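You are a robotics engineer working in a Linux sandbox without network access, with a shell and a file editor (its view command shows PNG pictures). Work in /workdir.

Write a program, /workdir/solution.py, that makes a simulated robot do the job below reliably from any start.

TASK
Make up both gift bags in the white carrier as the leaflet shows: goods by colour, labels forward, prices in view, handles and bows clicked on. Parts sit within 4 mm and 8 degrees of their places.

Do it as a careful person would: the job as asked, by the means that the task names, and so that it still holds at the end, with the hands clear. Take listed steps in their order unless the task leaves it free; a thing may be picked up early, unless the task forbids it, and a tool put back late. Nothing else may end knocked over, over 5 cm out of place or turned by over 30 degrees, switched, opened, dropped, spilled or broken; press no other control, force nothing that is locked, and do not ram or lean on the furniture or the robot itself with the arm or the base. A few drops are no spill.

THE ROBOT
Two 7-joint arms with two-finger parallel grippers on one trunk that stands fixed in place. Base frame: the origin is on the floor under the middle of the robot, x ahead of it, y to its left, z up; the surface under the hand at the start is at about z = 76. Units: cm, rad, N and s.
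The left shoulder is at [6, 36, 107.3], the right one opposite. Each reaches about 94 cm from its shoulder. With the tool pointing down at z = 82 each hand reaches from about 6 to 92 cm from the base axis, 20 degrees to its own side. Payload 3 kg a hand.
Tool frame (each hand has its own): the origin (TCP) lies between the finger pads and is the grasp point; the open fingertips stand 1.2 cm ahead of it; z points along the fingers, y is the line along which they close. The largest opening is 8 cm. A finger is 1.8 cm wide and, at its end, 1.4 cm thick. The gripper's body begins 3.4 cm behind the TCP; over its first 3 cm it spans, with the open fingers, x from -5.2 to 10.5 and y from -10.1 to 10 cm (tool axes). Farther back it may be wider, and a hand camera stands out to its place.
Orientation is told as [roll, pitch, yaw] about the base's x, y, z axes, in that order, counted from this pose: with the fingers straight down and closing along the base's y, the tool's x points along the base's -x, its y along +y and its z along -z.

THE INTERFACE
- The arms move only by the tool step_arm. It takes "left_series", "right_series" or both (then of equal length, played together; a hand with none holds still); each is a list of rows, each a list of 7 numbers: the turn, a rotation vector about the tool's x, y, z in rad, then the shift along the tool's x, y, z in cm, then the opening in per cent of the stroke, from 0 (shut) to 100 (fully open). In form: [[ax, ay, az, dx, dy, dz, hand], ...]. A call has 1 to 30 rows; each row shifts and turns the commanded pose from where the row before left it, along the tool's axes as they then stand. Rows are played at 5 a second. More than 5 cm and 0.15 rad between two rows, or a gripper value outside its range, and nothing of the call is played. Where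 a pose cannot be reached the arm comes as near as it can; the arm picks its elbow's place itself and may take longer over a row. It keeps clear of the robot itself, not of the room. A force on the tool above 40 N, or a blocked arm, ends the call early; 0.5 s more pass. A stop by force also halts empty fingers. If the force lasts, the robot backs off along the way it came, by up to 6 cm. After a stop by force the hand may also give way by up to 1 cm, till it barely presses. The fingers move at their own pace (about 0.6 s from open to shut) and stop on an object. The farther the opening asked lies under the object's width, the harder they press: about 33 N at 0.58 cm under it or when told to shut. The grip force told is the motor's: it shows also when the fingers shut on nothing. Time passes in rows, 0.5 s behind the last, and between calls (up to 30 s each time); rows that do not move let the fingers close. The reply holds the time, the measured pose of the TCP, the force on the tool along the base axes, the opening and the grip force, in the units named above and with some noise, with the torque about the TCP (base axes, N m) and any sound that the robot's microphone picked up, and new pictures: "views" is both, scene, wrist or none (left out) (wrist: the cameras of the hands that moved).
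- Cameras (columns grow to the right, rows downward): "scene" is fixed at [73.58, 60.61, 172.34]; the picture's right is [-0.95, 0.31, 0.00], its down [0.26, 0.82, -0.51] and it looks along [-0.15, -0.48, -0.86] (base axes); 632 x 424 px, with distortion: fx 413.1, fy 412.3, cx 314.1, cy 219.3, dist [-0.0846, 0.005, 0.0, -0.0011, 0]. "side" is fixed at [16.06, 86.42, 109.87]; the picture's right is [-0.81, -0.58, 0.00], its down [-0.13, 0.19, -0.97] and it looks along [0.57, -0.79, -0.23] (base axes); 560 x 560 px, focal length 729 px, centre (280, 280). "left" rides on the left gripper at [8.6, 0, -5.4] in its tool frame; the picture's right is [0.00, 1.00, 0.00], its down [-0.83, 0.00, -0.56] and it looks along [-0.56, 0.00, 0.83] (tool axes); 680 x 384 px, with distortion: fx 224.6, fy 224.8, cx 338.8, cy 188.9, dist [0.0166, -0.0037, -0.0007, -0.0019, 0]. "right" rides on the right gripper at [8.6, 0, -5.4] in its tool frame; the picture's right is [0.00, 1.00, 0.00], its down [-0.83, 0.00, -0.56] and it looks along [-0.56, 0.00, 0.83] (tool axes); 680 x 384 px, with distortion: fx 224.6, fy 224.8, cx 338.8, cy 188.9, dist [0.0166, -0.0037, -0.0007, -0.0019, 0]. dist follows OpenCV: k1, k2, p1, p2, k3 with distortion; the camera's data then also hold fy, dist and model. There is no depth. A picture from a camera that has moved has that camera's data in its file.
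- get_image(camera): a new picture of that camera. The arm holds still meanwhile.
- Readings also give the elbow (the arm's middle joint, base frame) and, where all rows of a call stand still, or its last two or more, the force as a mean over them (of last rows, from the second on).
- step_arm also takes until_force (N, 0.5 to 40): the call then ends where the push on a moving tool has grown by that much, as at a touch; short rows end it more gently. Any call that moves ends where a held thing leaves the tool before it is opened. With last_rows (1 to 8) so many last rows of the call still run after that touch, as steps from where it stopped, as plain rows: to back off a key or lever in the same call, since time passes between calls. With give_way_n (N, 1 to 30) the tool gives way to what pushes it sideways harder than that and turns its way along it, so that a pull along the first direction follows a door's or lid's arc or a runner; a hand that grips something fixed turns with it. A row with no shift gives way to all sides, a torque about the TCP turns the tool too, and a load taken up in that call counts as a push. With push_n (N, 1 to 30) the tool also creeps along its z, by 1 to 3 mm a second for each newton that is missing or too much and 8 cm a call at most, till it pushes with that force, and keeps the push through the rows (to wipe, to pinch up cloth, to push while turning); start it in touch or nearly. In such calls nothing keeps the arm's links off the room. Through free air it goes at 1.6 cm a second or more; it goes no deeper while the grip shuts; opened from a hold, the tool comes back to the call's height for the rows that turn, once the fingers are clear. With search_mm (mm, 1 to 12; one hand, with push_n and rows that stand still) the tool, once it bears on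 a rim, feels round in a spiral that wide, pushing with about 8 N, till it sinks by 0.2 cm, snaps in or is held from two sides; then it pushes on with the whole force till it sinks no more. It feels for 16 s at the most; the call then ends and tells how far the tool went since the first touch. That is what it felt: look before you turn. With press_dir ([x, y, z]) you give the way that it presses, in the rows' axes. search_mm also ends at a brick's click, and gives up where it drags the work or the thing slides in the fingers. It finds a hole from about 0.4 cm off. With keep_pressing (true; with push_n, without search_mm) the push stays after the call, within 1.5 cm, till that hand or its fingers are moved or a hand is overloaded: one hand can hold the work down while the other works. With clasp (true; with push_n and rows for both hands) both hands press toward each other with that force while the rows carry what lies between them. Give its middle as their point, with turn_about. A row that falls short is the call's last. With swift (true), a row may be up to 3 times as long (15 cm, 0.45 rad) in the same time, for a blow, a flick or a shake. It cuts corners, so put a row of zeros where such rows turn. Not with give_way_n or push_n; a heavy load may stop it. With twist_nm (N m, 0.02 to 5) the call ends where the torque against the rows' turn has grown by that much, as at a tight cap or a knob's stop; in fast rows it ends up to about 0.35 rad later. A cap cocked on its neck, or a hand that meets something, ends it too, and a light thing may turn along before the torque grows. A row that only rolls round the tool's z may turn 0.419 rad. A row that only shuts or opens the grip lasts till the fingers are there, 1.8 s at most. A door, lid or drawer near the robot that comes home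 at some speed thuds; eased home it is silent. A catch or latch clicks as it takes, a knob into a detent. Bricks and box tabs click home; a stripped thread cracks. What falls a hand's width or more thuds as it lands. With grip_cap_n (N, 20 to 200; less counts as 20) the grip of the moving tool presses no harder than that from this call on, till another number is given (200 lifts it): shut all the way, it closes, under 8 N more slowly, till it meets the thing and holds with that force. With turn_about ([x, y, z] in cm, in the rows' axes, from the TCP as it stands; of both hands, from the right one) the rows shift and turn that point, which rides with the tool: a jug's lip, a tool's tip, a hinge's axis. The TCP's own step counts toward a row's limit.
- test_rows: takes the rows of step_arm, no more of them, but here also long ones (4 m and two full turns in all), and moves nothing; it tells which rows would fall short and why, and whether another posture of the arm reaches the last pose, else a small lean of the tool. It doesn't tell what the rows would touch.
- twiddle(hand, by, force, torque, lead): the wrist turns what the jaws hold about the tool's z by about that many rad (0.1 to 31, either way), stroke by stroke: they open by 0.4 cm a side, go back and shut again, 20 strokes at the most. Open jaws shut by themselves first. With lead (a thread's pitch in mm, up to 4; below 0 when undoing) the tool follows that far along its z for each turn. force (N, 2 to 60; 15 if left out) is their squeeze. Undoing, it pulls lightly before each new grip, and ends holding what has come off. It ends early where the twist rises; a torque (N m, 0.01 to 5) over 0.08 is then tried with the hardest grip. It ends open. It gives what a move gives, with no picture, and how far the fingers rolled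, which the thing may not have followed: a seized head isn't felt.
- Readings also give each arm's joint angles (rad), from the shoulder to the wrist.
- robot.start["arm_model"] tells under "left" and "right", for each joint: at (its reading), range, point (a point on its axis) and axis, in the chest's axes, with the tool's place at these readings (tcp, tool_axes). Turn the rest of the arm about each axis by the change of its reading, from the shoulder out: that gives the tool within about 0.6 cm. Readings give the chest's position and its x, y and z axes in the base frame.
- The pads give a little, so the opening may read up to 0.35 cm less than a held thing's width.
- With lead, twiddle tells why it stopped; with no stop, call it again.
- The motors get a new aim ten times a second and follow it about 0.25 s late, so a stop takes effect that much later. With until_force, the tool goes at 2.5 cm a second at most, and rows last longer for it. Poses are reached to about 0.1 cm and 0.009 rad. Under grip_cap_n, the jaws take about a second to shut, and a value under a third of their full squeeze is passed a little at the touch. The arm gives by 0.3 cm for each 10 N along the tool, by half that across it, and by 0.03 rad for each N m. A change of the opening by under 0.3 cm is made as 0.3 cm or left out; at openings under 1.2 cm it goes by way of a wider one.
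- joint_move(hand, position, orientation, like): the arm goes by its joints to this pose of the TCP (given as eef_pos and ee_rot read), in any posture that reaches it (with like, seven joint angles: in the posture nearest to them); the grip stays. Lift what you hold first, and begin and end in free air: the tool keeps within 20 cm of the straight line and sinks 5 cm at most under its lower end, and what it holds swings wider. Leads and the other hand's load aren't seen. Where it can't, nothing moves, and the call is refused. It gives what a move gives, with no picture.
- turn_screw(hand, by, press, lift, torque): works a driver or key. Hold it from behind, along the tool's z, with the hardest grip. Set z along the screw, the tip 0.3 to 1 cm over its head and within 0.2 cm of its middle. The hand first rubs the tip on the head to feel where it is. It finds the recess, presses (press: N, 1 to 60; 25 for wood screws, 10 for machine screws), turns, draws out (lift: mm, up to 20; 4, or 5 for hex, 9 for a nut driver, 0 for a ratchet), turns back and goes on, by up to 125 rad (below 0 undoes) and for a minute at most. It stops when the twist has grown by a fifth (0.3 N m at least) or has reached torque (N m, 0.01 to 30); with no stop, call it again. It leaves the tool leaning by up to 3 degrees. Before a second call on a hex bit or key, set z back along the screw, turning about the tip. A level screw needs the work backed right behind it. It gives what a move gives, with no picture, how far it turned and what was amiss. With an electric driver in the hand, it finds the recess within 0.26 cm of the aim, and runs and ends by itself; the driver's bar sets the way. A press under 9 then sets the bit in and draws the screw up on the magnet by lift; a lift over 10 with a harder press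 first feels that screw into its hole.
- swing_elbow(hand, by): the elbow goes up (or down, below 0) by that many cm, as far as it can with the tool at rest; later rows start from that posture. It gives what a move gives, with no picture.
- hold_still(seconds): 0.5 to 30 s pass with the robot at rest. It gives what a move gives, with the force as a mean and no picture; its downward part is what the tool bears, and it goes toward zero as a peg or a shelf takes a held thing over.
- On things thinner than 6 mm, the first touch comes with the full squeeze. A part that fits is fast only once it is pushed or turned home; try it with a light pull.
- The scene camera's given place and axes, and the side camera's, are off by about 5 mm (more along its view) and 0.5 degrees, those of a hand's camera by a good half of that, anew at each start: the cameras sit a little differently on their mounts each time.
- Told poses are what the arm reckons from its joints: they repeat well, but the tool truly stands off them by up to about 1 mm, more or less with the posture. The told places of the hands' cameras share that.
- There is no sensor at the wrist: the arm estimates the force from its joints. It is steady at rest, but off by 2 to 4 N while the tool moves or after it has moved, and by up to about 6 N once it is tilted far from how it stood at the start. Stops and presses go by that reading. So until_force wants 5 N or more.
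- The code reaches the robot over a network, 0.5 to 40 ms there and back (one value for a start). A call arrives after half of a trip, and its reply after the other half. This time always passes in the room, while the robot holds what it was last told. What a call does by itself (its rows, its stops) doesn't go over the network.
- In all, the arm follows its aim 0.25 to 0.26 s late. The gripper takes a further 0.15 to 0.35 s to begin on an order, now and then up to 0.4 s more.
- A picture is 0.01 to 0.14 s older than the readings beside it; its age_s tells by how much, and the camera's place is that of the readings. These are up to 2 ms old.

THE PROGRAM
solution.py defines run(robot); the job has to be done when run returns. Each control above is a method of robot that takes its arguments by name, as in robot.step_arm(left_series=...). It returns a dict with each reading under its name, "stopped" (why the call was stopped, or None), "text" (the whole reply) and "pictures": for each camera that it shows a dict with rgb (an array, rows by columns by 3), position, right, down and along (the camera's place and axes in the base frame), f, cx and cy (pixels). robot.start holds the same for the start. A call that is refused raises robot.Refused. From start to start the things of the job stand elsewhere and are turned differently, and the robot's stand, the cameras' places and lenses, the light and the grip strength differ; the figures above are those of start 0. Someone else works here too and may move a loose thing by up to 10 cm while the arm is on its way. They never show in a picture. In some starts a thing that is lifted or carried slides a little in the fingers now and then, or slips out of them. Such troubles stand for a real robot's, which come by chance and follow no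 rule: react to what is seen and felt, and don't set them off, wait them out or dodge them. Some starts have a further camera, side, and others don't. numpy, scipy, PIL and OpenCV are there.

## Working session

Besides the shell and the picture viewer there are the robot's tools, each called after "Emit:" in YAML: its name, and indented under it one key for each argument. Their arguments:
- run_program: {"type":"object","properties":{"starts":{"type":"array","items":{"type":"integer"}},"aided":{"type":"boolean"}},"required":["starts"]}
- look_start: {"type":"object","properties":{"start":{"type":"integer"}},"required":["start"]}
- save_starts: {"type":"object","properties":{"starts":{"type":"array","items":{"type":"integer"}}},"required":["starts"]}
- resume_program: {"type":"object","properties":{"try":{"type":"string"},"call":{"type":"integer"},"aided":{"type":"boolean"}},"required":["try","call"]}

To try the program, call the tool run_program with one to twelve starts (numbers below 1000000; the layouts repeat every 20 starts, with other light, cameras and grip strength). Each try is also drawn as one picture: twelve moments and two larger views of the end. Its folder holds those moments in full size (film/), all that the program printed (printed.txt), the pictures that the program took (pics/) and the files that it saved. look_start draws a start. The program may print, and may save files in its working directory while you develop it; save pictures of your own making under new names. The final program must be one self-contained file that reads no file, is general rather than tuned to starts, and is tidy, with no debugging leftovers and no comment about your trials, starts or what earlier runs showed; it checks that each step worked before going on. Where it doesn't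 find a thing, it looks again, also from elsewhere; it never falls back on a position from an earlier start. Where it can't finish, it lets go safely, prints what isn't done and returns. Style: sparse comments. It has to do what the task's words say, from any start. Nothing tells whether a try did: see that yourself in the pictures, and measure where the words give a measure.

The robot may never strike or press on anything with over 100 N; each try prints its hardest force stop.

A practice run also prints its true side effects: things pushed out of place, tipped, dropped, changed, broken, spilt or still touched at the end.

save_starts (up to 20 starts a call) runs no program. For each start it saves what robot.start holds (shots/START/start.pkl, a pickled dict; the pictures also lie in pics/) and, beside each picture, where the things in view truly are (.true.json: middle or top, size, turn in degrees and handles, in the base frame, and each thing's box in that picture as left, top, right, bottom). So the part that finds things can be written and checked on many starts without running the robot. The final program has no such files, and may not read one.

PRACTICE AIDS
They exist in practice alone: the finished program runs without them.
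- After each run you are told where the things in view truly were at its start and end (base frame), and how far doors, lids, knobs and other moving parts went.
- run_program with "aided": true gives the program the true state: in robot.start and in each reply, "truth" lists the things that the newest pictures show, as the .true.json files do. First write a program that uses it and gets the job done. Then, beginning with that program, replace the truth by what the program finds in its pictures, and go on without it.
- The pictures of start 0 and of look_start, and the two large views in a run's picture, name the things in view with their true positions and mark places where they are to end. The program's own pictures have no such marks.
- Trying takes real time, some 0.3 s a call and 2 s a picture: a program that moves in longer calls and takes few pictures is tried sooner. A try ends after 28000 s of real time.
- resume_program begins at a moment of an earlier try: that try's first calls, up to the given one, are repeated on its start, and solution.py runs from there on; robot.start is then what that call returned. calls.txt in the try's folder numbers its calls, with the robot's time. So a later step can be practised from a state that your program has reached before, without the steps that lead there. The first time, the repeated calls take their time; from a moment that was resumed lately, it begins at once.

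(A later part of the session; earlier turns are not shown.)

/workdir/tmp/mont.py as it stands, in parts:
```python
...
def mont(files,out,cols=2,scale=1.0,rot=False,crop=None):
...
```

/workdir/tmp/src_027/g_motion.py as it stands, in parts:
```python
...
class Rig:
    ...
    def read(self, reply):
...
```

```bash
cd /workdir && cat src/j_track.py src/x_dev.py
```

```text
# ---------------------------------------------------------------- keeping track of things

# How far (cm, degrees) a thing may be off, along and about the table's axes, or the tool's if it is held.
RESTING, LYING, SHIFTED = (0.25, 0.25, 0.1, 0.3, 0.3, 1.5), (0.25, 0.25, 0.2, 2, 2, 2), (1, 1, 0.05, 0.3, 0.3, 6)
GRIPPED, SLIPPED, RELEASED = (0.2, 0.1, 0.2, 1.2, 2, 2), (1, 0.2, 1, 3, 15, 6), (0.2, 0.2, 0.15, 2, 2, 2.5)
GLANCED, SPONGY, ROUNDED = (0.12, 0.12, 0.05, 0.2, 0.2, 0.4), (0.3, 0.3, 0.3, 3, 3, 3), (0.2, 0.1, 0.2, 0.8, 0.8, 1.2)
# The least share of its edges that pictures bear out for a thing that is where it is thought to be.
SEEN = {"leaflet": 0.3, "carrier": 0.62, "tote": 0.42, "flag": 0.5, "pouf": 0.5, "gel": 0.33, "mist": 0.38,
        "handle": 0.42, "bow": 0.3}


def levelled(pose):
    return upright(*pose[:3, 3], heading(pose[:3, 0]))


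def slips(part):
    """Poses that a part may have slid or swung to between the fingers: the likely ones, and the others."""
    tool = part.holder.pose
    sag = unit(tool[2, :3] * (-1, 0, -1))
    likely, others = ([frame(far * sag) @ turn(EY, side * angle) for far in (0, 1, 2) for angle in angles for side in (1, -1)]
                      for angles in ((14, 32), (48, 64, 80)))
    likely += [frame(sag), frame(2 * sag), turn(EX, 16), turn(EX, -16)]
    others += [turn(EX, a) @ turn(EY, b) for a in (-32, -16, 16, 32) for b in (-32, -14, 14, 32)]
    return [[tool @ move @ part.holder.grip for move in moves] for moves in (likely, others)]


def track(thing, views, others, spread=None):
    """The belief that a thing has stayed put, unless a wider search explains the views clearly better."""
    held = thing.holder is not None
    anchor = thing.holder.pose if held else frame(thing.middle)
    if spread is None and held:
        spread = {"bow": SPONGY, "pouf": ROUNDED}.get(thing.kind, GRIPPED)
    elif spread is None:
        spread = RESTING if spread_for(thing, thing.pose) is UPRIGHT else LYING

    def trial(spread, start, reach):
        belief = Belief(thing, anchor, spread, start)
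        fit([belief], views, others, reach)
        return belief

    if spread is GLANCED:
        return trial(spread, thing.pose, 8)
    wide = SLIPPED if held else SHIFTED
    stayed, rivals = trial(spread, thing.pose, 8), [trial(wide, thing.pose, 20)]
    for poses, enough in zip(slips(thing), (max(0.48, SEEN[thing.kind] + 0.12), SEEN[thing.kind])) if held else ():
        if max(b.score for b in (stayed, *rivals)) < enough:
            rivals += [trial(wide, T, 14) for T in poses]
    best = max(rivals, key=lambda b: b.score)
    return trial(spread, best.pose, 8) if best.score > stayed.score + 0.08 and best.support > stayed.support else stayed


def measure(things, views, others, spreads=None):
    """Updates things that the same views show, above all with respect to each other; returns those that are missed."""
    beliefs = []
    for thing, spread in zip(things, spreads or [None] * len(things)):
        beliefs.append(track(thing, views, others + [t for t in things if t is not thing], spread))
    if len(beliefs) > 1:
        fit(beliefs, views, others, 5, 0.1)
    missed = []
    for belief in beliefs[::-1]:
        thing = belief.thing
        crowded = thing.kind == "tote" and len(thing.guests) > 1
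        thing.clarity = belief.score / SEEN[thing.kind] / (0.85 if thing.holder else 0.75 if crowded else 1)
        if thing.clarity >= 1:
            thing.put(belief.pose)
        if thing.clarity < 1 and belief.support > 20 * belief.score or belief.support < 5:
            missed.append(thing)
    return missed[::-1]


def sharpen(bow, handle, views, others):
    """Sets a held bow by its clip alone, since the ribbon is too vague to aim by."""
    solids = bow.shape.solids
    clip = Thing("bow", bow.colour, bow.pose, Shape(solids[:3] + [Solid(s.corners, BULK) for s in solids[3:]]))
    beliefs = [Belief(clip, bow.pose @ shift(0, 0, 1), (0.25, 0.25, 0.25, 0.7, 0.7, 0.7), bow.pose @ shift(0, y, 0))
               for y in (0, -0.3, 0.3)]
    for belief in beliefs:
        fit([belief], views, others + [handle], 8)
    best = max(beliefs, key=lambda b: b.score)
    if best.score > 0.45:
        bow.put(best.pose)


def offset(part, goal):
    """How far (cm, degrees) a part's middle is from where it would be at the goal."""
    middle = frame(SHAPES[part.kind].middle)
    return apart(part.pose @ middle, goal @ middle)


def within(part, goal, far, wide):
    return np.less(offset(part, goal), (far, wide)).all()


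def family(thing):
    return [thing] + [member for guest in thing.guests for member in family(guest)]


def audit(rig, views, wanted):
    """Checks on all that lies about, and searches for what has gone; tells whether the wanted thing is accounted for."""
    stands, moves, found = [t for t in rig.known() if t.kind in ("tray", "board")], [np.eye(4)], True
    for thing in rig.known(*stands):
        if thing is wanted or not (thing.holder or thing.host):
            before, others = thing.pose, rig.known(*family(thing))
            shown = best_views(thing, before, views)
            missed = thing.adrift or (measure([thing], shown, others) if shown else thing is wanted)
            if missed and not find(thing, views, others, fallen=True) and thing is wanted:
                found = bool(shown) and not thing.adrift and thing.clarity > 0.7
            if not within(thing, before, 2, 180):
                thing.lodge(None)
                moves.append(levelled(thing.pose) @ inv(levelled(before)))
    for stand in stands:
        poses = [upright(*T[:2, 3], TABLE, heading(T[:3, 0])) for T in np.array(moves) @ stand.pose]
        stand.pose = max((refined(stand, T, views, rig.known(stand), SHIFTED) for T in poses), key=lambda b: b.score).pose
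    return found


# ================================================================ development only
import pickle, time, sys, traceback, os, re
np.set_printoptions(precision=2, suppress=True, linewidth=220)
NAMES = {'gift tote': 'tote', 'rose pouf': 'pouf', 'shower gel': 'gel', 'body mist': 'mist', 'tote handle': 'handle', 'clip bow': 'bow', 'price flag': 'flag', 'bag carrier': 'carrier'}
def p6(T): return np.r_[T[:3, 3], Rotation.from_matrix(T[:3, :3]).as_euler('xyz', degrees=True)]
def s6(T): x = p6(T); return '[%.2f %.2f %.2f|%.1f %.1f %.1f]' % tuple(x)
def from_truth(ts):
    out = []
    for t in ts:
        k = [v for n, v in NAMES.items() if n in t['name']]
        if not k: continue
        k = k[0]; c = {'purple': 'purple', 'violet': 'purple', 'orange': 'orange', 'citrus': 'orange'}.get(t['name'].split()[0])
        out.append(Thing(k, c, upright(*t['centre'], t['yaw']) @ turn(EX, t['tilt'] if k != 'flag' else -t['tilt']) @ shift(0, 0, -t['size'][2] / 2))); out[-1].t = t
    return out
LOG, TAG, TRACE, CALLS, TRUTH, T0 = [], [''], [], [0], [None], time.time()
def note(*a): TRACE.append(' '.join(str(x) for x in a))
class Proxy:
    def __init__(s, r): s.r = r; s.start = r.start; s.Refused = r.Refused
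    def __getattr__(s, n):
        def call(**k):
            CALLS[0] += 1; rep = getattr(s.r, n)(**k)
            if n == 'get_image': TRUTH[0] = rep.get('truth'); return rep
            h = 'left' if 'left_series' in k or k.get('hand') == 'left' else 'right'
            extra = [l for l in rep['text'].split('\n') if not re.match(r'(time|left_|right_|chest|truth|(left|right) joints allow)', l) and l.strip()]
            opts = {a: (np.round(b, 2).tolist() if a == 'press_dir' else b) for a, b in k.items() if 'series' not in a and a not in ('position', 'orientation', 'like')}
            note('  #%d %.1f %s %s' % (CALLS[0], rep['time'], h[0], n if n != 'step_arm' else len(k[h + '_series'])), opts or '', np.round(rep[h + '_eef_pos'], 2), 'F', np.round(rep[h + '_ft_force'], 1), 'w', rep[h + '_grip_width'], ' / '.join(extra)[:260])
            return rep
        return call
def versus(t):
    c = [u for u in from_truth(TRUTH[0] or []) if u.name == t.name]
    if not c or t.pose is None: return ''
    mid = apply(t.pose, (0, 0, c[0].t['size'][2] / 2)); u = min(c, key=lambda u: np.linalg.norm(u.t['centre'] - mid))
    return 'err %s yaw %.1f tilt %.1f/%s' % (mid - u.t['centre'], (heading(t.pose[:3, 0]) - u.t['yaw'] + 180) % 360 - 180, np.degrees(np.arccos(min(1, t.pose[2, 2]))), u.t['tilt'])
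def _shoot(self, arm):
    r = self.robot.get_image(camera=arm.name); pic = r['pictures'][arm.name]
    v = View(pic, arm.lens, arm.bodies()[:1] + arm.other.bodies()); v.id = len(LOG)
    LOG.append(dict(tag=TAG[0], hand=arm.name, pic={k: x for k, x in pic.items() if k != 'rgb'}, png=cv2.imencode('.jpg', pic['rgb'], [1, 97, cv2.IMWRITE_JPEG_SAMPLING_FACTOR, cv2.IMWRITE_JPEG_SAMPLING_FACTOR_444])[1], lens=arm.lens, truth=r.get('truth'), time=self.reply['time'],
                    poses={a.name: a.pose for a in self.arms}, widths={a.name: a.width for a in self.arms}, joints={a.name: a.joints for a in self.arms}, things=[(t.kind, t.colour, t.pose) for t in self.known()]))
    note('  #%d view %d %s' % (CALLS[0], v.id, arm.name[0])); return v
Rig.shoot = _shoot
_fit = fit
SCORES = {}
def fit(beliefs, views, *a):
    r = _fit(beliefs, views, *a)
    for b in beliefs: SCORES.setdefault(b.thing, []).append(b)
    return r
_measure, _find = measure, find
def measure(things, views, others, spreads=None):
    SCORES.clear(); old = [t.pose for t in things]; r = _measure(things, views, others, spreads)
    for t, T in zip(things, old):
        m = frame(t.shape.middle); S = SCORES[t]
        note('    fit', [getattr(v, 'id', -1) for v in views], t.name, 's' + '/'.join('%.2f' % b.score for b in S[:2] + S[2:][-2:]), 'n%d' % S[-1].support, 'd', s6(inv(T @ m) @ t.pose @ m), versus(t), 'LOST' * (t in r))
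    return r
def find(thing, views, others, *a, **k):
    SCORES.clear(); r = _find(thing, views, others, *a, **k)
    note('    find', thing.name, r, 's%.2f' % max([b.score for S in SCORES.values() for b in S] + [0]), s6(thing.pose) if r else '', 'unfaced' * (not thing.faced), versus(thing) if len(LOG) > 16 else '')
    return r
_sharpen = sharpen
def sharpen(bow, handle, views, others):
    SCORES.clear(); T = bow.pose; _sharpen(bow, handle, views, others)
    note('    fit clip', ['%.2f' % b.score for S in SCORES.values() for b in S], 'd', s6(inv(T) @ bow.pose), versus(bow))
_plan = plan
def plan(*a):
    t = time.time(); r = _plan(*a)
    if time.time() - t > 8: note('   plan took %.0fs' % (time.time() - t))
    return r
def wrap(name):
    f = getattr(Job, name)
    def g(self, *a, **k):
        part = [x for x in a if isinstance(x, Thing)][:1]; old = TAG[0]
        TAG[0] = (part[0].name + ' ' if part else '') + name
        st = [x for x in a if isinstance(x, Step)]
        if name != 'lower': note(TAG[0].upper() if name == 'install' else ' ' + TAG[0], *(['%s %s c%.1f w%.1f' % (st[0].arm.name, st[0].action, st[0].cost, st[0].grasp.width), s6(st[0].grasp.frame)] if st else []))
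        if name == 'install': checkpoint(self.rig, part[0].name)
        try: r = f(self, *a, **k)
        except Trouble as e: note('   !!', name, type(e).__name__, e); raise
        finally: TAG[0] = old
        if name == 'lower': note('   height %.2f' % r)
        if name == 'install': note(' = %s' % part[0].name, s6(inv(a[1].pose @ a[2]) @ part[0].pose) if part[0].pose is not None and len(a) > 1 and a[1].pose is not None else None, part[0].placed, 'real %.0fs' % (time.time() - T0))
        return r
    setattr(Job, name, g)
for _n in [n for n in vars(Job) if n in ('install', 'fetch', 'rest', 'hand_over', 'seat', 'seek', 'inspect', 'verify', 'put_down', 'lower')]: wrap(_n)
STATES = {}
def checkpoint(rig, name):
    idx = {id(t): i for i, t in enumerate(rig.things)}
    STATES[CALLS[0]] = dict(name=name, things=[(t.kind, t.colour, t.pose, t.faced, idx.get(id(t.host))) for t in rig.things], arms=[(a.aim, a.opening, a.lens.fix, a.lens.white) for a in rig.arms])
    note('checkpoint', CALLS[0])
def restore(rig, run, call):
    S = pickle.load(open(run + '/states.pkl', 'rb'))[call]; CALLS[0] = call
    rig.things = [Thing(*t[:3]) for t in S['things']]
    for t, s in zip(rig.things, S['things']):
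        t.faced = s[3]; t.lodge(None if s[4] is None else rig.things[s[4]], None if s[4] is None else inv(rig.things[s[4]].pose) @ t.pose); t.placed = s[4] is not None
    for a, s in zip(rig.arms, S['arms']): a.aim, a.opening, a.lens.fix, a.lens.white = s
    for s in pickle.load(open(run + '/log.pkl', 'rb'))[:16]:
        h = s['hand']; o = 'left' if h == 'right' else 'right'; s['lens'] = rig.arms[h == 'right'].lens; LOG.append(s)
        rig.overview.append(View(dict(s['pic'], rgb=cv2.imdecode(s['png'], 1)), s['lens'], [(fingers(8), s['poses'][h]), (PALM, s['poses'][o])]))
    survey_table(rig)
def dump():
    pickle.dump([dict(s, lens=(s['lens'].fix, s['lens'].white)) for s in LOG], open('log.pkl', 'wb'))
    pickle.dump(STATES, open('states.pkl', 'wb')); open('trace.txt', 'w').write('\n'.join(TRACE) + '\n')
_run, RESUME = run, None
def run(robot):
    global take_stock
    try:
        if RESUME: take_stock = lambda rig: restore(rig, *RESUME)
        _run(Proxy(robot))
    except BaseException:
        note(traceback.format_exc()); print(''.join(traceback.format_exc().splitlines(True)[-3:]))
    dump(); print('real %.0fs calls %d' % (time.time() - T0, CALLS[0]))
```

```bash
cd /workdir && ls runs/027_start176/pics | grep png | sed -n 55,110p | tr '\n' ' '; cat tmp/mont.py
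```

```text
199_right.png 201_right.png 205_right.png 213_right.png 217_left.png 222_left.png 226_right.png 230_left.png 234_left.png 245_left.png 246_right.png 250_right.png 253_right.png 255_right.png 258_right.png 260_right.png 264_right.png 266_right.png 268_right.png 270_right.png 279_right.png 281_left.png 285_left.png 291_right.png 293_left.png 298_left.png 308_left.png 309_right.png 314_right.png 317_right.png 319_right.png 322_left.png 330_left.png 332_right.png 334_right.png 344_left.png 345_right.png 348_right.png 356_right.png 358_left.png 360_left.png 370_left.png 371_right.png 376_right.png 385_right.png 387_left.png 391_left.png 401_left.png 402_right.png 406_left.png 408_left.png 411_left.png 414_right.png 421_right.png 423_left.png 427_left.png import cv2,sys,numpy as np,glob
def mont(files,out,cols=2,scale=1.0,rot=False,crop=None):
    ims=[cv2.imread(f) if isinstance(f,str) else f for f in files]
    if crop: ims=[i[crop[1]:crop[3],crop[0]:crop[2]] for i in ims]
    if rot: ims=[cv2.rotate(i,cv2.ROTATE_180) for i in ims]
    ims=[cv2.resize(i,None,fx=scale,fy=scale,interpolation=cv2.INTER_CUBIC) for i in ims]
    h=max(i.shape[0] for i in ims); w=max(i.shape[1] for i in ims)
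    rows=-(-len(ims)//cols); M=np.zeros((rows*h,cols*w,3),np.uint8)
    for k,i in enumerate(ims): M[k//cols*h:k//cols*h+i.shape[0],k%cols*w:k%cols*w+i.shape[1]]=i
    cv2.imwrite(out,M)
```

```bash
cd /workdir && python - <<'E'
import glob,os
calls=[l.split() for l in open('runs/027_start176/calls.txt')]
gi=[int(c[0]) for c in calls if c[3]=='get_image']
fs=sorted(f for f in os.listdir('runs/027_start176/pics') if f.endswith('png') and not f.startswith('000'))
print(len(gi),len(fs)); print([(g,f) for g,f in zip(gi,fs) if 170<g<275])
E
```

```text
195 195
[(171, '201_right.png'), (174, '205_right.png'), (182, '213_right.png'), (185, '217_left.png'), (189, '222_left.png'), (193, '226_right.png'), (196, '230_left.png'), (200, '234_left.png'), (210, '245_left.png'), (211, '246_right.png'), (215, '250_right.png'), (217, '253_right.png'), (219, '255_right.png'), (222, '258_right.png'), (224, '260_right.png'), (227, '264_right.png'), (229, '266_right.png'), (231, '268_right.png'), (233, '270_right.png'), (241, '279_right.png'), (243, '281_left.png'), (247, '285_left.png'), (252, '291_right.png'), (254, '293_left.png'), (258, '298_left.png'), (268, '308_left.png'), (269, '309_right.png'), (273, '314_right.png')]
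```

```bash
cd /workdir && python - <<'E'
exec(open('tmp/mont.py').read())
d='runs/027_start176/pics/'
mont([d+f for f in '222_left.png 226_right.png 230_left.png 234_left.png 245_left.png 246_right.png 250_right.png 253_right.png 255_right.png 258_right.png 260_right.png 279_right.png'.split()],'tmp/m.png',3,0.9,True)
E
```

```text
(no output)
```

View /workdir/tmp/m.png

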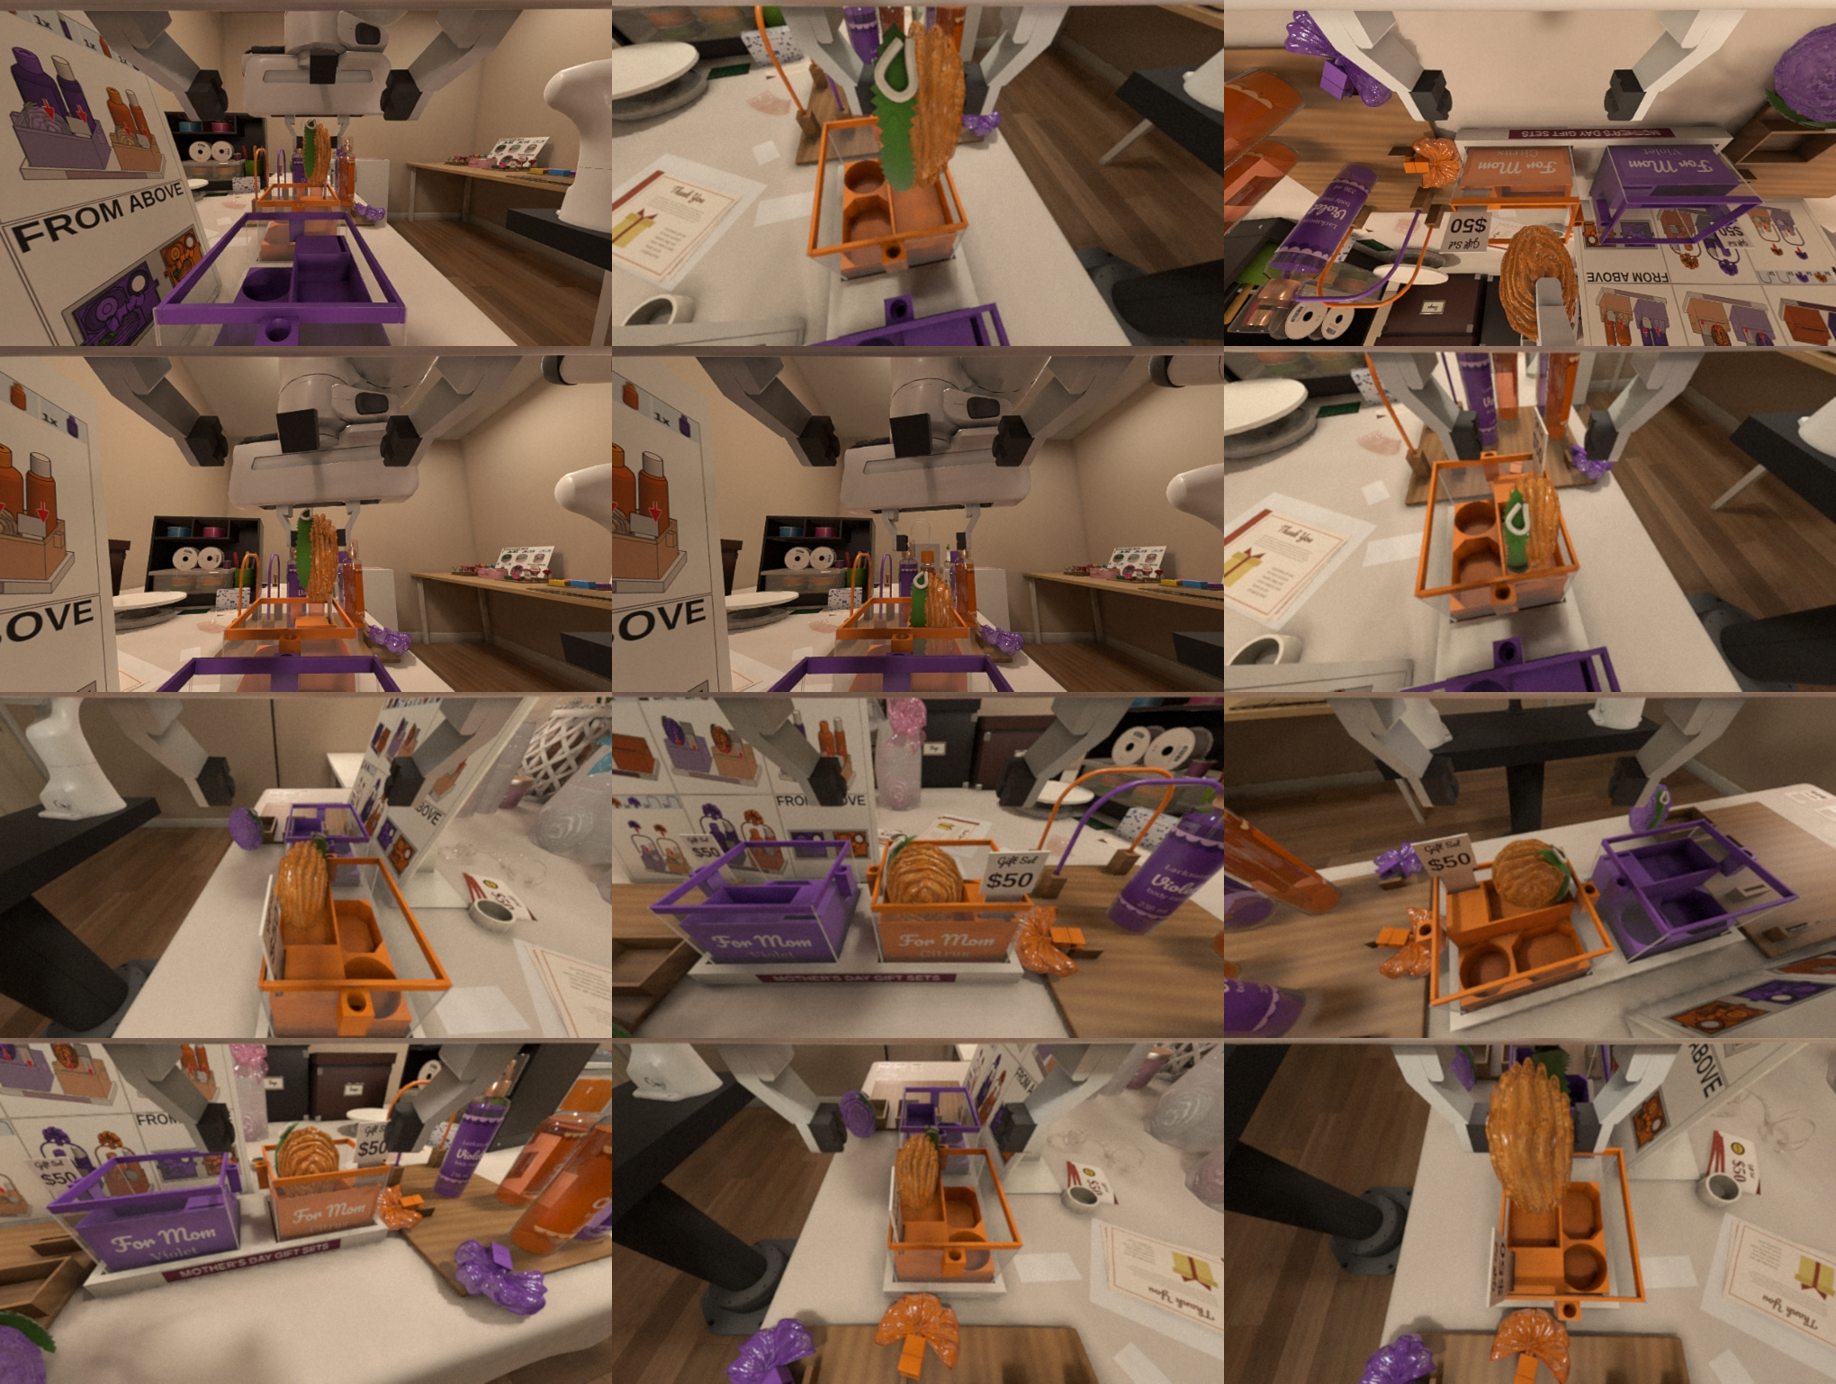

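```bash
cd /workdir && python - <<'E'
exec(open('tmp/mont.py').read())
d='runs/027_start176/pics/'
mont([d+f for f in '266_right.png 270_right.png 281_left.png 285_left.png 291_right.png 293_left.png 298_left.png 308_left.png 309_right.png 314_right.png 317_right.png 319_right.png'.split()],'tmp/m.png',3,0.9,True)
E
```

```text
(no output)
```

View /workdir/tmp/m.png

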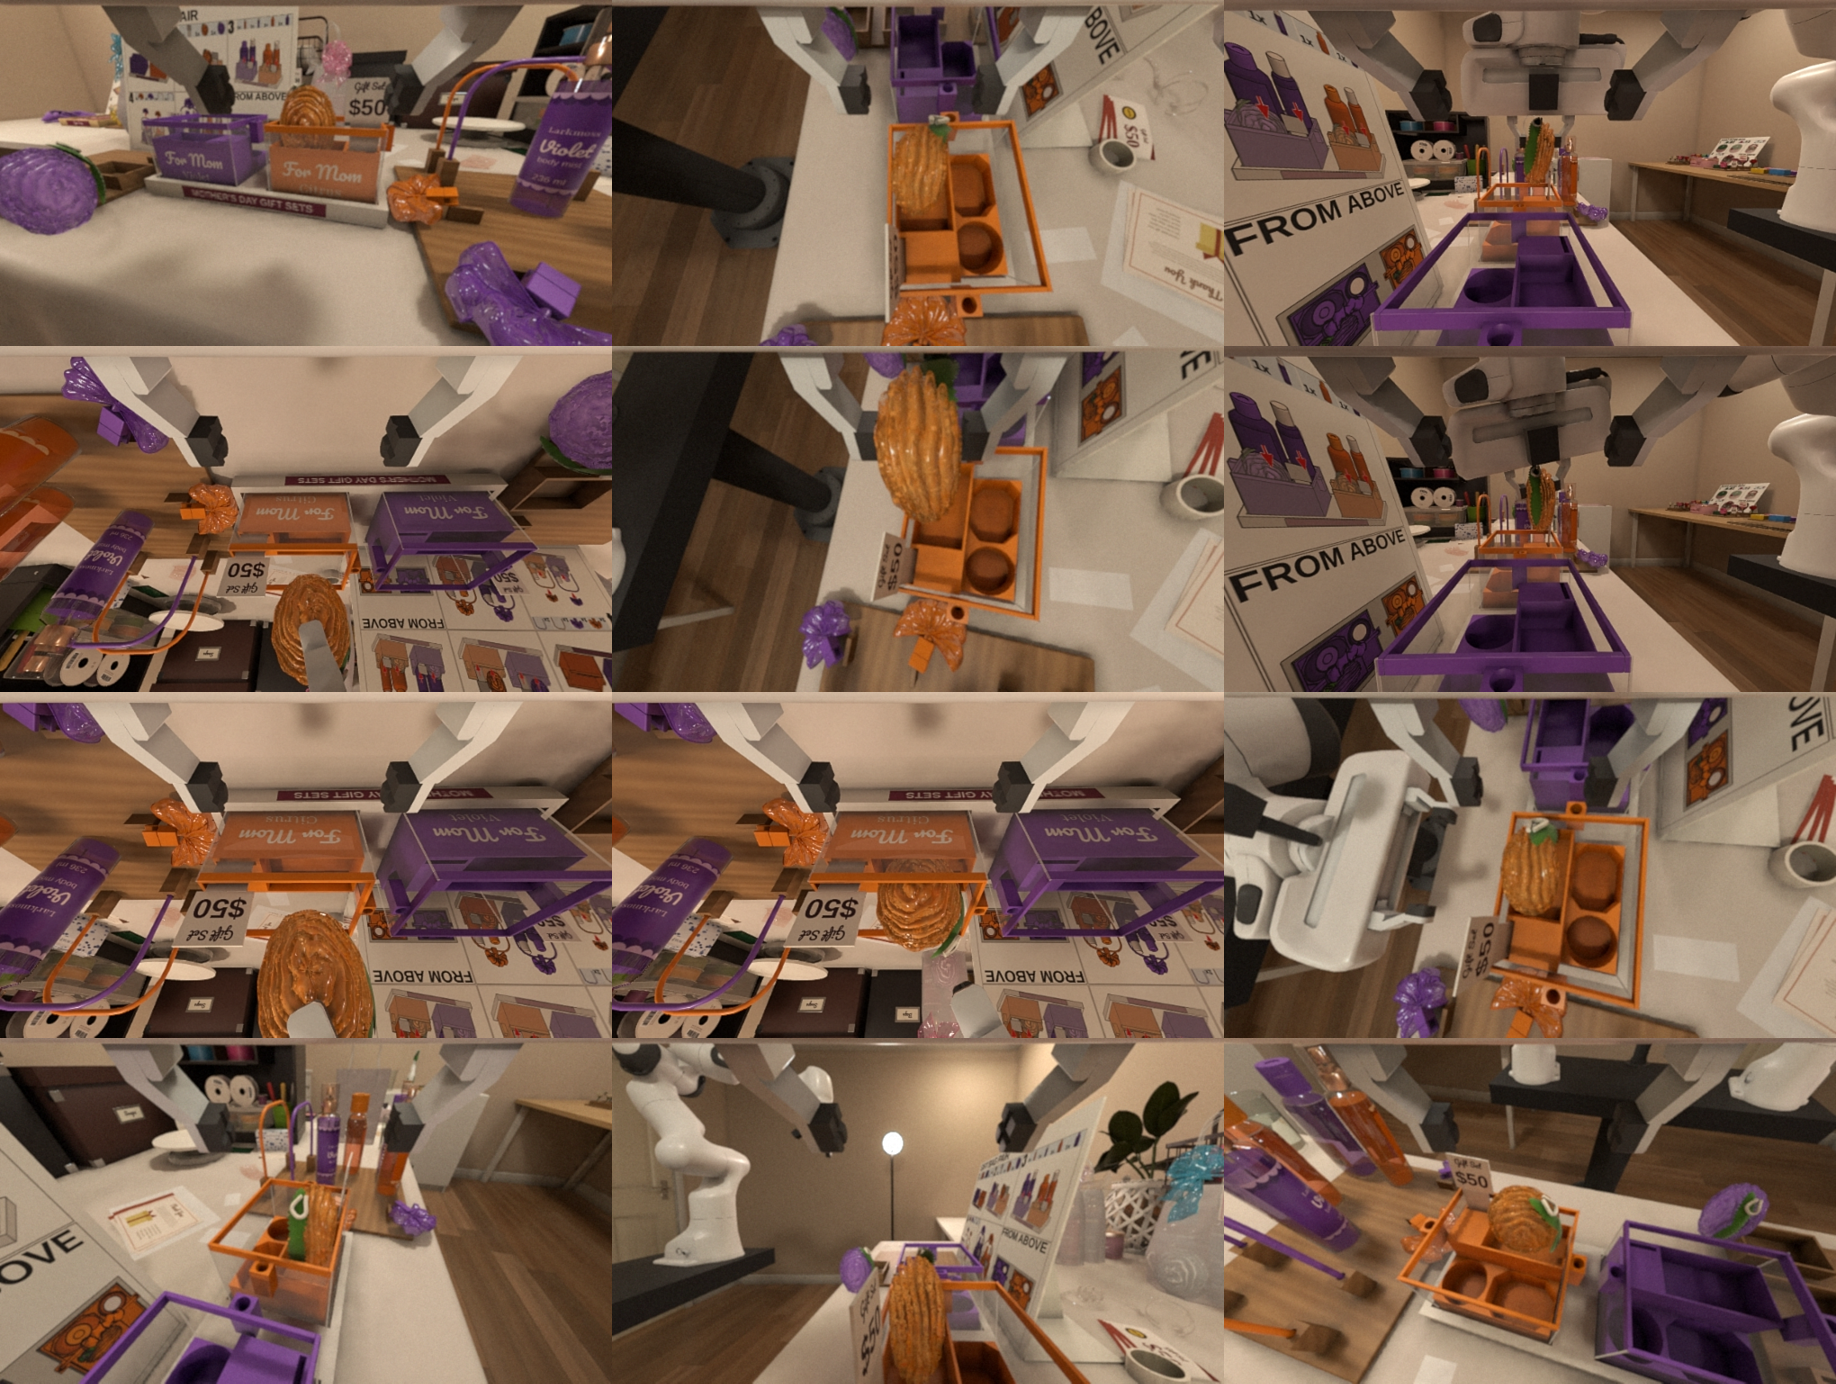

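```bash
cd /workdir && cp solution.py tmp/solution_027.py && ./build.sh dev && cat tmp/tr.py && grep -n "pouf" src/h_plan.py src/c_parts.py src/d_sight.py src/g_motion.py
```

```text
2427 solution.py
import sys,re,glob
# tr.py RUN START [from-regex [to-regex]] [-v]
a=[x for x in sys.argv[1:] if x[:1]!='-']; v='-v' in sys.argv; q='-q' in sys.argv
L=open('/workdir/runs/%03d_start%s/trace.txt'%(int(a[0]),a[1])).read().split('\n')
i=next((k for k,l in enumerate(L) if re.search(a[2] if len(a)>2 else 'INSTALL',l)),0)
j=next((k for k,l in enumerate(L) if k>i and len(a)>3 and re.search(a[3],l)),len(L))
for l in L[i:j]:
    l=re.sub(r"(left|right) joints allow a turn about the tool's z of: \[[^\]]*\]( / )?",'',l)
    l=re.sub(r"stopped in row (\d+) \(\w+ hand\): the force on the tool changed by as much as was asked",r'TOUCH r\1',l).replace("'until_force': ",'uf').replace('tilt ','t')
    l=l.replace("; the commanded pose now lies on the row's line, as far along as the tool got",'')
    l=re.sub(r'(?<=\S) +',' ',l).replace('[ ','[')
    if not v and l.startswith('  #') and ('view' in l or 1) and not re.search(r'TOUCH|stop|click|thud|sound|push_n|short|left the|\] w [\d.]+ \S',l): continue
    if q and (l.startswith('    fit') or l.startswith('checkpoint')): continue
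    print(l[:330])
src/h_plan.py:63:    elif kind == "pouf":
src/h_plan.py:141:SEAT = {"flag": shift(4.42, -4.4, 4.5), "pouf": shift(-1.9, -2.68, 4.5), "gel": shift(-2.62, 2.6, 0.45),
src/h_plan.py:144:LIFT = {"tote": 3, "flag": 3, "pouf": 3.5, "gel": 2.5, "mist": 2.5, "handle": 5.5, "bow": 3}
src/h_plan.py:145:HOVER = {"tote": 4.2, "flag": 6.2, "pouf": 6.4, "gel": 12, "mist": 12, "handle": 9.3, "bow": 3.8}
src/h_plan.py:147:AT_REST = {"tote": (0,), "pouf": (0, 85, -85), "gel": (0, 90, -90), "mist": (0, 90), "bow": (82, -82)}
src/h_plan.py:200:            if self.goal is not None and self.part.kind in ("flag", "pouf", "handle", "bow"):
src/h_plan.py:210:            erects = self.part.kind == "pouf" and self.options[i].frame[2, 2] < -0.6
src/c_parts.py:76:def pouf_shape():
src/c_parts.py:118:          "tote": tote_shape(), "flag": flag_shape(), "pouf": pouf_shape(), "gel": gel_shape(), "mist": mist_shape(),
src/c_parts.py:148:        if self.kind in ("bow", "pouf") and ratio < 0.94:
```

Emit:
run_program:
  starts: [176,178]
  aided: true

```text
start 176: the program ran to its end; ended at 1737 s after 776 calls; force stops 0; side effects: none; picture: runs/028_start176/film.png
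truly, at the start (base frame, cm): white bag carrier middle [79.0, -11.0, 77.2], turned -90.0 degrees; purple gift tote middle [82.4, 27.7, 81.5], turned -90.0 degrees; violet shower gel middle [66.8, -52.9, 85.3], turned -90.0 degrees; violet body mist middle [79.9, -44.2, 86.5], turned -137.0 degrees; purple rose pouf middle [64.0, 6.4, 80.6], turned 178.0 degrees; price flag middle [80.7, 12.0, 81.5], turned -90.0 degrees; orange gift tote middle [68.6, 27.7, 81.5], turned -90.0 degrees; citrus shower gel middle [75.0, -52.9, 85.3], turned -90.0 degrees; citrus body mist middle [66.8, -44.4, 86.5], turned -90.0 degrees; orange rose pouf middle [73.7, 12.7, 81.4], turned -90.0 degrees; price flag middle [86.2, 12.0, 81.5], turned -90.0 degrees; purple tote handle middle [84.8, -43.5, 85.0], turned -90.0 degrees; purple clip bow middle [63.3, -34.1, 78.4], turned -129.0 degrees; orange tote handle middle [90.3, -43.5, 85.0], turned -90.0 degrees; orange clip bow middle [76.3, -31.2, 78.5], turned 167.0 degrees; bag board middle [75.5, 21.5, 77.5], turned -90.0 degrees
truly, at the end (base frame, cm): white bag carrier middle [79.0, -11.0, 77.2], turned -90.0 degrees; purple gift tote middle [79.1, -2.1, 81.7], turned -90.0 degrees; violet shower gel middle [81.7, 0.6, 85.9], turned -89.0 degrees; violet body mist middle [81.6, -5.9, 87.1], turned -90.0 degrees; purple rose pouf middle [76.4, -0.3, 86.1], turned -89.0 degrees; price flag middle [74.3, -24.2, 86.2], turned -90.0 degrees; orange gift tote middle [79.0, -19.8, 81.7], turned -90.0 degrees; citrus shower gel middle [81.6, -17.0, 85.9], turned -91.0 degrees; citrus body mist middle [81.4, -23.4, 87.1], turned -90.0 degrees; orange rose pouf middle [76.3, -17.9, 86.1], turned -89.0 degrees; price flag middle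 [74.8, -6.5, 86.2], turned -90.0 degrees; purple tote handle middle [79.1, -2.1, 91.8], turned -90.0 degrees; purple clip bow middle [79.1, -2.1, 102.2], turned -89.0 degrees; orange tote handle middle [79.0, -19.8, 91.8], turned -90.0 degrees; orange clip bow middle [78.9, -19.8, 102.2], turned -90.0 degrees; 25 dollar hang tag middle [63.8, 48.7, 76.0], turned 177.0 degrees
the orange tote is not where it was
the orange tote is not where it was
the purple mist is not where it was
no free way for the left hand
the orange bow cannot be handled as it is
the orange bow cannot be handled as it is
the orange bow cannot be handled as it is
the orange bow cannot be handled as it is
Both bags are made up.
real 2280s calls 776

start 178: the program ran to its end; ended at 1250 s after 549 calls; force stops 0; side effects: none; picture: runs/028_start178/film.png
truly, at the start (base frame, cm): white bag carrier middle [73.9, -11.0, 77.2], turned -90.0 degrees; purple gift tote middle [77.4, 27.7, 81.5], turned -90.0 degrees; violet shower gel middle [62.6, -53.0, 85.3], turned -93.0 degrees; violet body mist middle [75.9, -44.8, 86.5], turned 146.0 degrees; purple rose pouf middle [63.7, 22.7, 81.4], turned -175.0 degrees; price flag middle [75.7, 12.0, 81.5], turned -90.0 degrees; orange gift tote middle [63.5, 34.7, 81.5], turned -90.0 degrees; citrus shower gel middle [74.0, -53.2, 85.3], turned 131.0 degrees; citrus body mist middle [63.0, -44.5, 86.5], turned -93.0 degrees; orange rose pouf middle [61.5, 5.1, 80.6], turned 78.0 degrees; price flag middle [81.2, 12.0, 81.5], turned -90.0 degrees; purple tote handle middle [81.1, -44.4, 85.0], turned -93.0 degrees; purple clip bow middle [59.3, -34.4, 78.0], turned 71.0 degrees; orange tote handle middle [86.6, -44.7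, 85.0], turned -93.0 degrees; orange clip bow middle [71.6, -35.8, 80.9], turned -93.0 degrees; bag board middle [70.5, 21.5, 77.5], turned -90.0 degrees
truly, at the end (base frame, cm): white bag carrier middle [73.9, -11.0, 77.2], turned -90.0 degrees; purple gift tote middle [73.8, -2.3, 81.7], turned -90.0 degrees; violet shower gel middle [76.5, 0.4, 85.9], turned -88.0 degrees; violet body mist middle [76.3, -6.0, 87.1], turned -88.0 degrees; purple rose pouf middle [71.3, -0.3, 86.1], turned -91.0 degrees; price flag middle [69.3, -24.2, 86.2], turned -90.0 degrees; orange gift tote middle [73.7, -19.7, 81.7], turned -90.0 degrees; citrus shower gel middle [76.4, -16.9, 85.9], turned -88.0 degrees; citrus body mist middle [76.2, -23.3, 87.1], turned -89.0 degrees; orange rose pouf middle [70.9, -17.9, 86.1], turned -92.0 degrees; price flag middle [69.2, -6.8, 86.2], turned -90.0 degrees; purple tote handle middle [73.8, -2.3, 91.8], turned -90.0 degrees; purple clip bow middle [73.8, -2.3, 102.2], turned -89.0 degrees; orange tote handle middle [73.7, -19.7, 91.8], turned -90.0 degrees; orange clip bow middle [73.7, -19.7, 102.2], turned -88.0 degrees; 25 dollar hang tag middle [58.8, 48.7, 76.0], turned 177.0 degrees
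Both bags are made up.
real 1621s calls 549
```

```bash
cd /workdir && python tmp/tr.py 28 176 "ORANGE POUF INSTALL" "PURPLE FLAG|FLAG INSTALL" | cut -c1-230 | head -40; echo ------; python tmp/tr.py 28 178 "ORANGE POUF INSTALL" "FLAG INSTALL" | cut -c1-230| head -40; echo -----; python tmp/tr.py 28 176 "" | grep -n -B4 "!! \(seat\|fetch\|hand_over\|install\)" | cut -c1-230 | head -70
```

```text
ORANGE POUF INSTALL
checkpoint 168
 orange pouf fetch left rest c5.2 w3.8 [0.00 0.00 6.60|180.0 0.0 180.0]
    fit [56] orange pouf s0.58 n26 d [0.17 -0.03 -0.01|0.0 -0.0 -0.0] err [0.01 -0.09 -0.11] yaw 1.0 t0.7/0 
 orange pouf rest
    fit [57, 58, 59] orange pouf s0.66/0.62 n84 d [-0.13 -0.13 0.02|-0.0 0.1 -0.3] err [-0.01 -0.07 -0.08] yaw 0.8 t0.7/1 
  #185 384.8 l 11 {uf6} [64.31 -3.76 82.44] F [1. -0.3 0.8] w 3.92 TOUCH r9
    fit [60, 61] orange pouf s0.75/0.66 n79 d [-0.10 -0.01 0.11|0.1 -0.0 -2.0] err [0.03 -0.05 0. ] yaw -1.0 t0.1/0 
 orange pouf fetch right seat c1.3 w3.8 [-0.23 0.00 6.57|180.0 -15.0 0.0]
    fit [62] orange pouf s0.64 n40 d [-0.11 0.06 0.04|0.0 -0.0 0.0] err [-0.1 -0.05 0.04] yaw -1.0 t0.1/0 
 orange pouf seat
    fit [63, 64, 65] orange pouf s0.61/0.62/0.61 n117 d [0.03 -0.05 -0.14|-0.2 0.4 -0.0] err [0.01 0.14 -0.16] yaw -1.0 t0.6/0 
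    fit [63, 64, 65] orange tote s0.61/0.61/0.61 n955 d [0.00 -0.06 0.01|-0.2 -0.1 0.1] err [-0.06 0.14 0. ] yaw 0.3 t0.2/0 
  #213 444.0 r 10 {uf6} [76.4 -17.64 88.05] F [-1.2 0.6 1.4] w 3.92 TOUCH r8
   height -0.07
 orange pouf verify
    fit [66, 67] orange pouf s0.69/0.65/0.69 n77 d [-0.00 -0.05 0.02|-1.2 -0.7 2.4] err [-0.14 0.11 -0.09] yaw 0.8 t1.2/0 
    fit [66, 67] orange tote s0.64/0.64/0.64 n703 d [0.02 0.00 0.00|-0.2 -0.2 -0.1] err [-0.07 0.11 0. ] yaw 0.2 t0.3/0 
 = orange pouf [0.03 -0.06 -0.04|-0.9 -0.3 2.6] True real 636s
------
ORANGE POUF INSTALL
checkpoint 114
 orange pouf fetch right seat c7.1 w3.8 [0.00 0.00 7.80|180.0 0.0 180.0]
    fit [34] orange pouf s0.79 n42 d [0.12 0.02 0.02|0.0 0.0 -0.0] err [0.08 0.11 0.02] yaw 0.8 t0.6/0 
 orange pouf seat
    fit [35, 36, 37] orange pouf s0.55/0.60/0.63/0.55 n103 d [-0.18 0.19 -0.16|0.5 -0.7 -0.3] err [0.08 0.05 -0.15] yaw 1.1 t0.9/2 
    fit [35, 36, 37] orange tote s0.62/0.63/0.62 n930 d [0.05 -0.00 -0.01|-0.1 -0.1 -0.0] err [-0.15 0.08 0.15] yaw 0.0 t0.2/0 
  #138 313.4 r 10 {uf6} [70.78 -18.1 89.38] F [1.4 -0.2 1.4] w 3.6 TOUCH r9
   height -0.22
 orange pouf verify
    fit [38, 39] orange pouf s0.62/0.65/0.62 n56 d [0.12 -0.16 0.05|0.6 -2.2 -1.6] err [-0.11 -0.05 -0.06] yaw 0.1 t2.3/0 
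    fit [38, 39] orange tote s0.63/0.63/0.63 n677 d [0.00 0.07 -0.00|-0.2 0.0 0.0] err [-0.09 0.07 0.14] yaw 0.0 t0.2/0 
    fit [38, 39, 40, 41, 42] orange pouf s0.77/0.70/0.77 n159 d [0.04 -0.13 0.17|-0.4 1.9 -1.4] err [-0.08 0.05 0.04] yaw 0.3 t2.0/0 
    fit [38, 39, 40, 41, 42] orange tote s0.73/0.73/0.73 n1902 d [0.04 0.04 0.02|-0.2 -0.1 -0.0] err [-0.12 0.03 0.16] yaw -0.0 t0.3/0 
 = orange pouf [-0.18 -0.19 -0.08|-0.1 2.1 -1.7] True real 477s
-----
27-    fit [32] orange tote s0.45 n319 d [-0.11 -0.04 -0.02|-0.1 -0.0 -0.3] err [0.02 0.12 -0.01] yaw -0.1 t0.2/0 
28- orange tote seat
29-    fit [33, 34, 35] orange tote s0.26/0.27/0.07/0.26 n374 d [-0.00 -0.00 -0.00|0.0 0.0 0.0] err [-0.03 0.14 -0. ] yaw 0.0 t0.1/0 LOST
30-    fit [33, 34, 35] carrier s0.86/0.85/0.86 n1122 d [-0.07 -0.04 0.03|-0.3 0.1 -0.0] err [-0.02 0.07 -0. ] yaw -0.1 t0.3/0 
31:   !! seat Astray the orange tote is not where it was
32- orange tote seat
33-    fit [36, 37, 38] orange tote s0.30/0.25/0.07/0.30 n430 d [-0.00 0.00 -0.00|0.0 0.0 0.0] err [-0.03 0.15 0.03] yaw 0.0 t0.4/0 LOST
34-    fit [36, 37, 38] carrier s0.86/0.86/0.86 n1124 d [-0.01 -0.00 0.01|0.0 0.0 0.0] err [-0.03 0.08 0.01] yaw -0.1 t0.3/0 
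35:   !! seat Astray the orange tote is not where it was
--
146-PURPLE MIST INSTALL
147-checkpoint 327
148- purple mist fetch right seat c1.3 w3.1 [0.00 0.00 16.90|180.0 -15.0 120.0]
149-    fit [92] purple mist s0.37 n72 d [-0.00 0.00 0.00|0.0 0.0 0.0] err [-0.03 0.08 0.03] yaw -0.7 t0.1/0 LOST
150:   !! fetch Astray the purple mist is not where it was
--
245- orange bow fetch right pass c10.7 w1.8 [0.00 0.37 -0.18|0.0 48.2 -90.0]
246-    fit [164] orange bow s0.53 n93 d [-0.07 0.00 0.11|-0.0 0.2 -0.1] err [-0.01 0.14 -0.21] yaw 0.9 t111.3/105 
247- orange bow hand_over right pass c9.2 w1.8 [0.04 0.40 -0.24|-0.3 47.9 -90.6]
248-    fit [165, 166, 167] orange bow s0.42/0.39/0.37/0.44 n116 d [0.29 0.20 -0.07|-5.9 3.3 -1.2] err [-0.18 -0.16 -0.1 ] yaw 2.7 t147.8/147 
249:   !! hand_over Trouble no free way for the left hand
```

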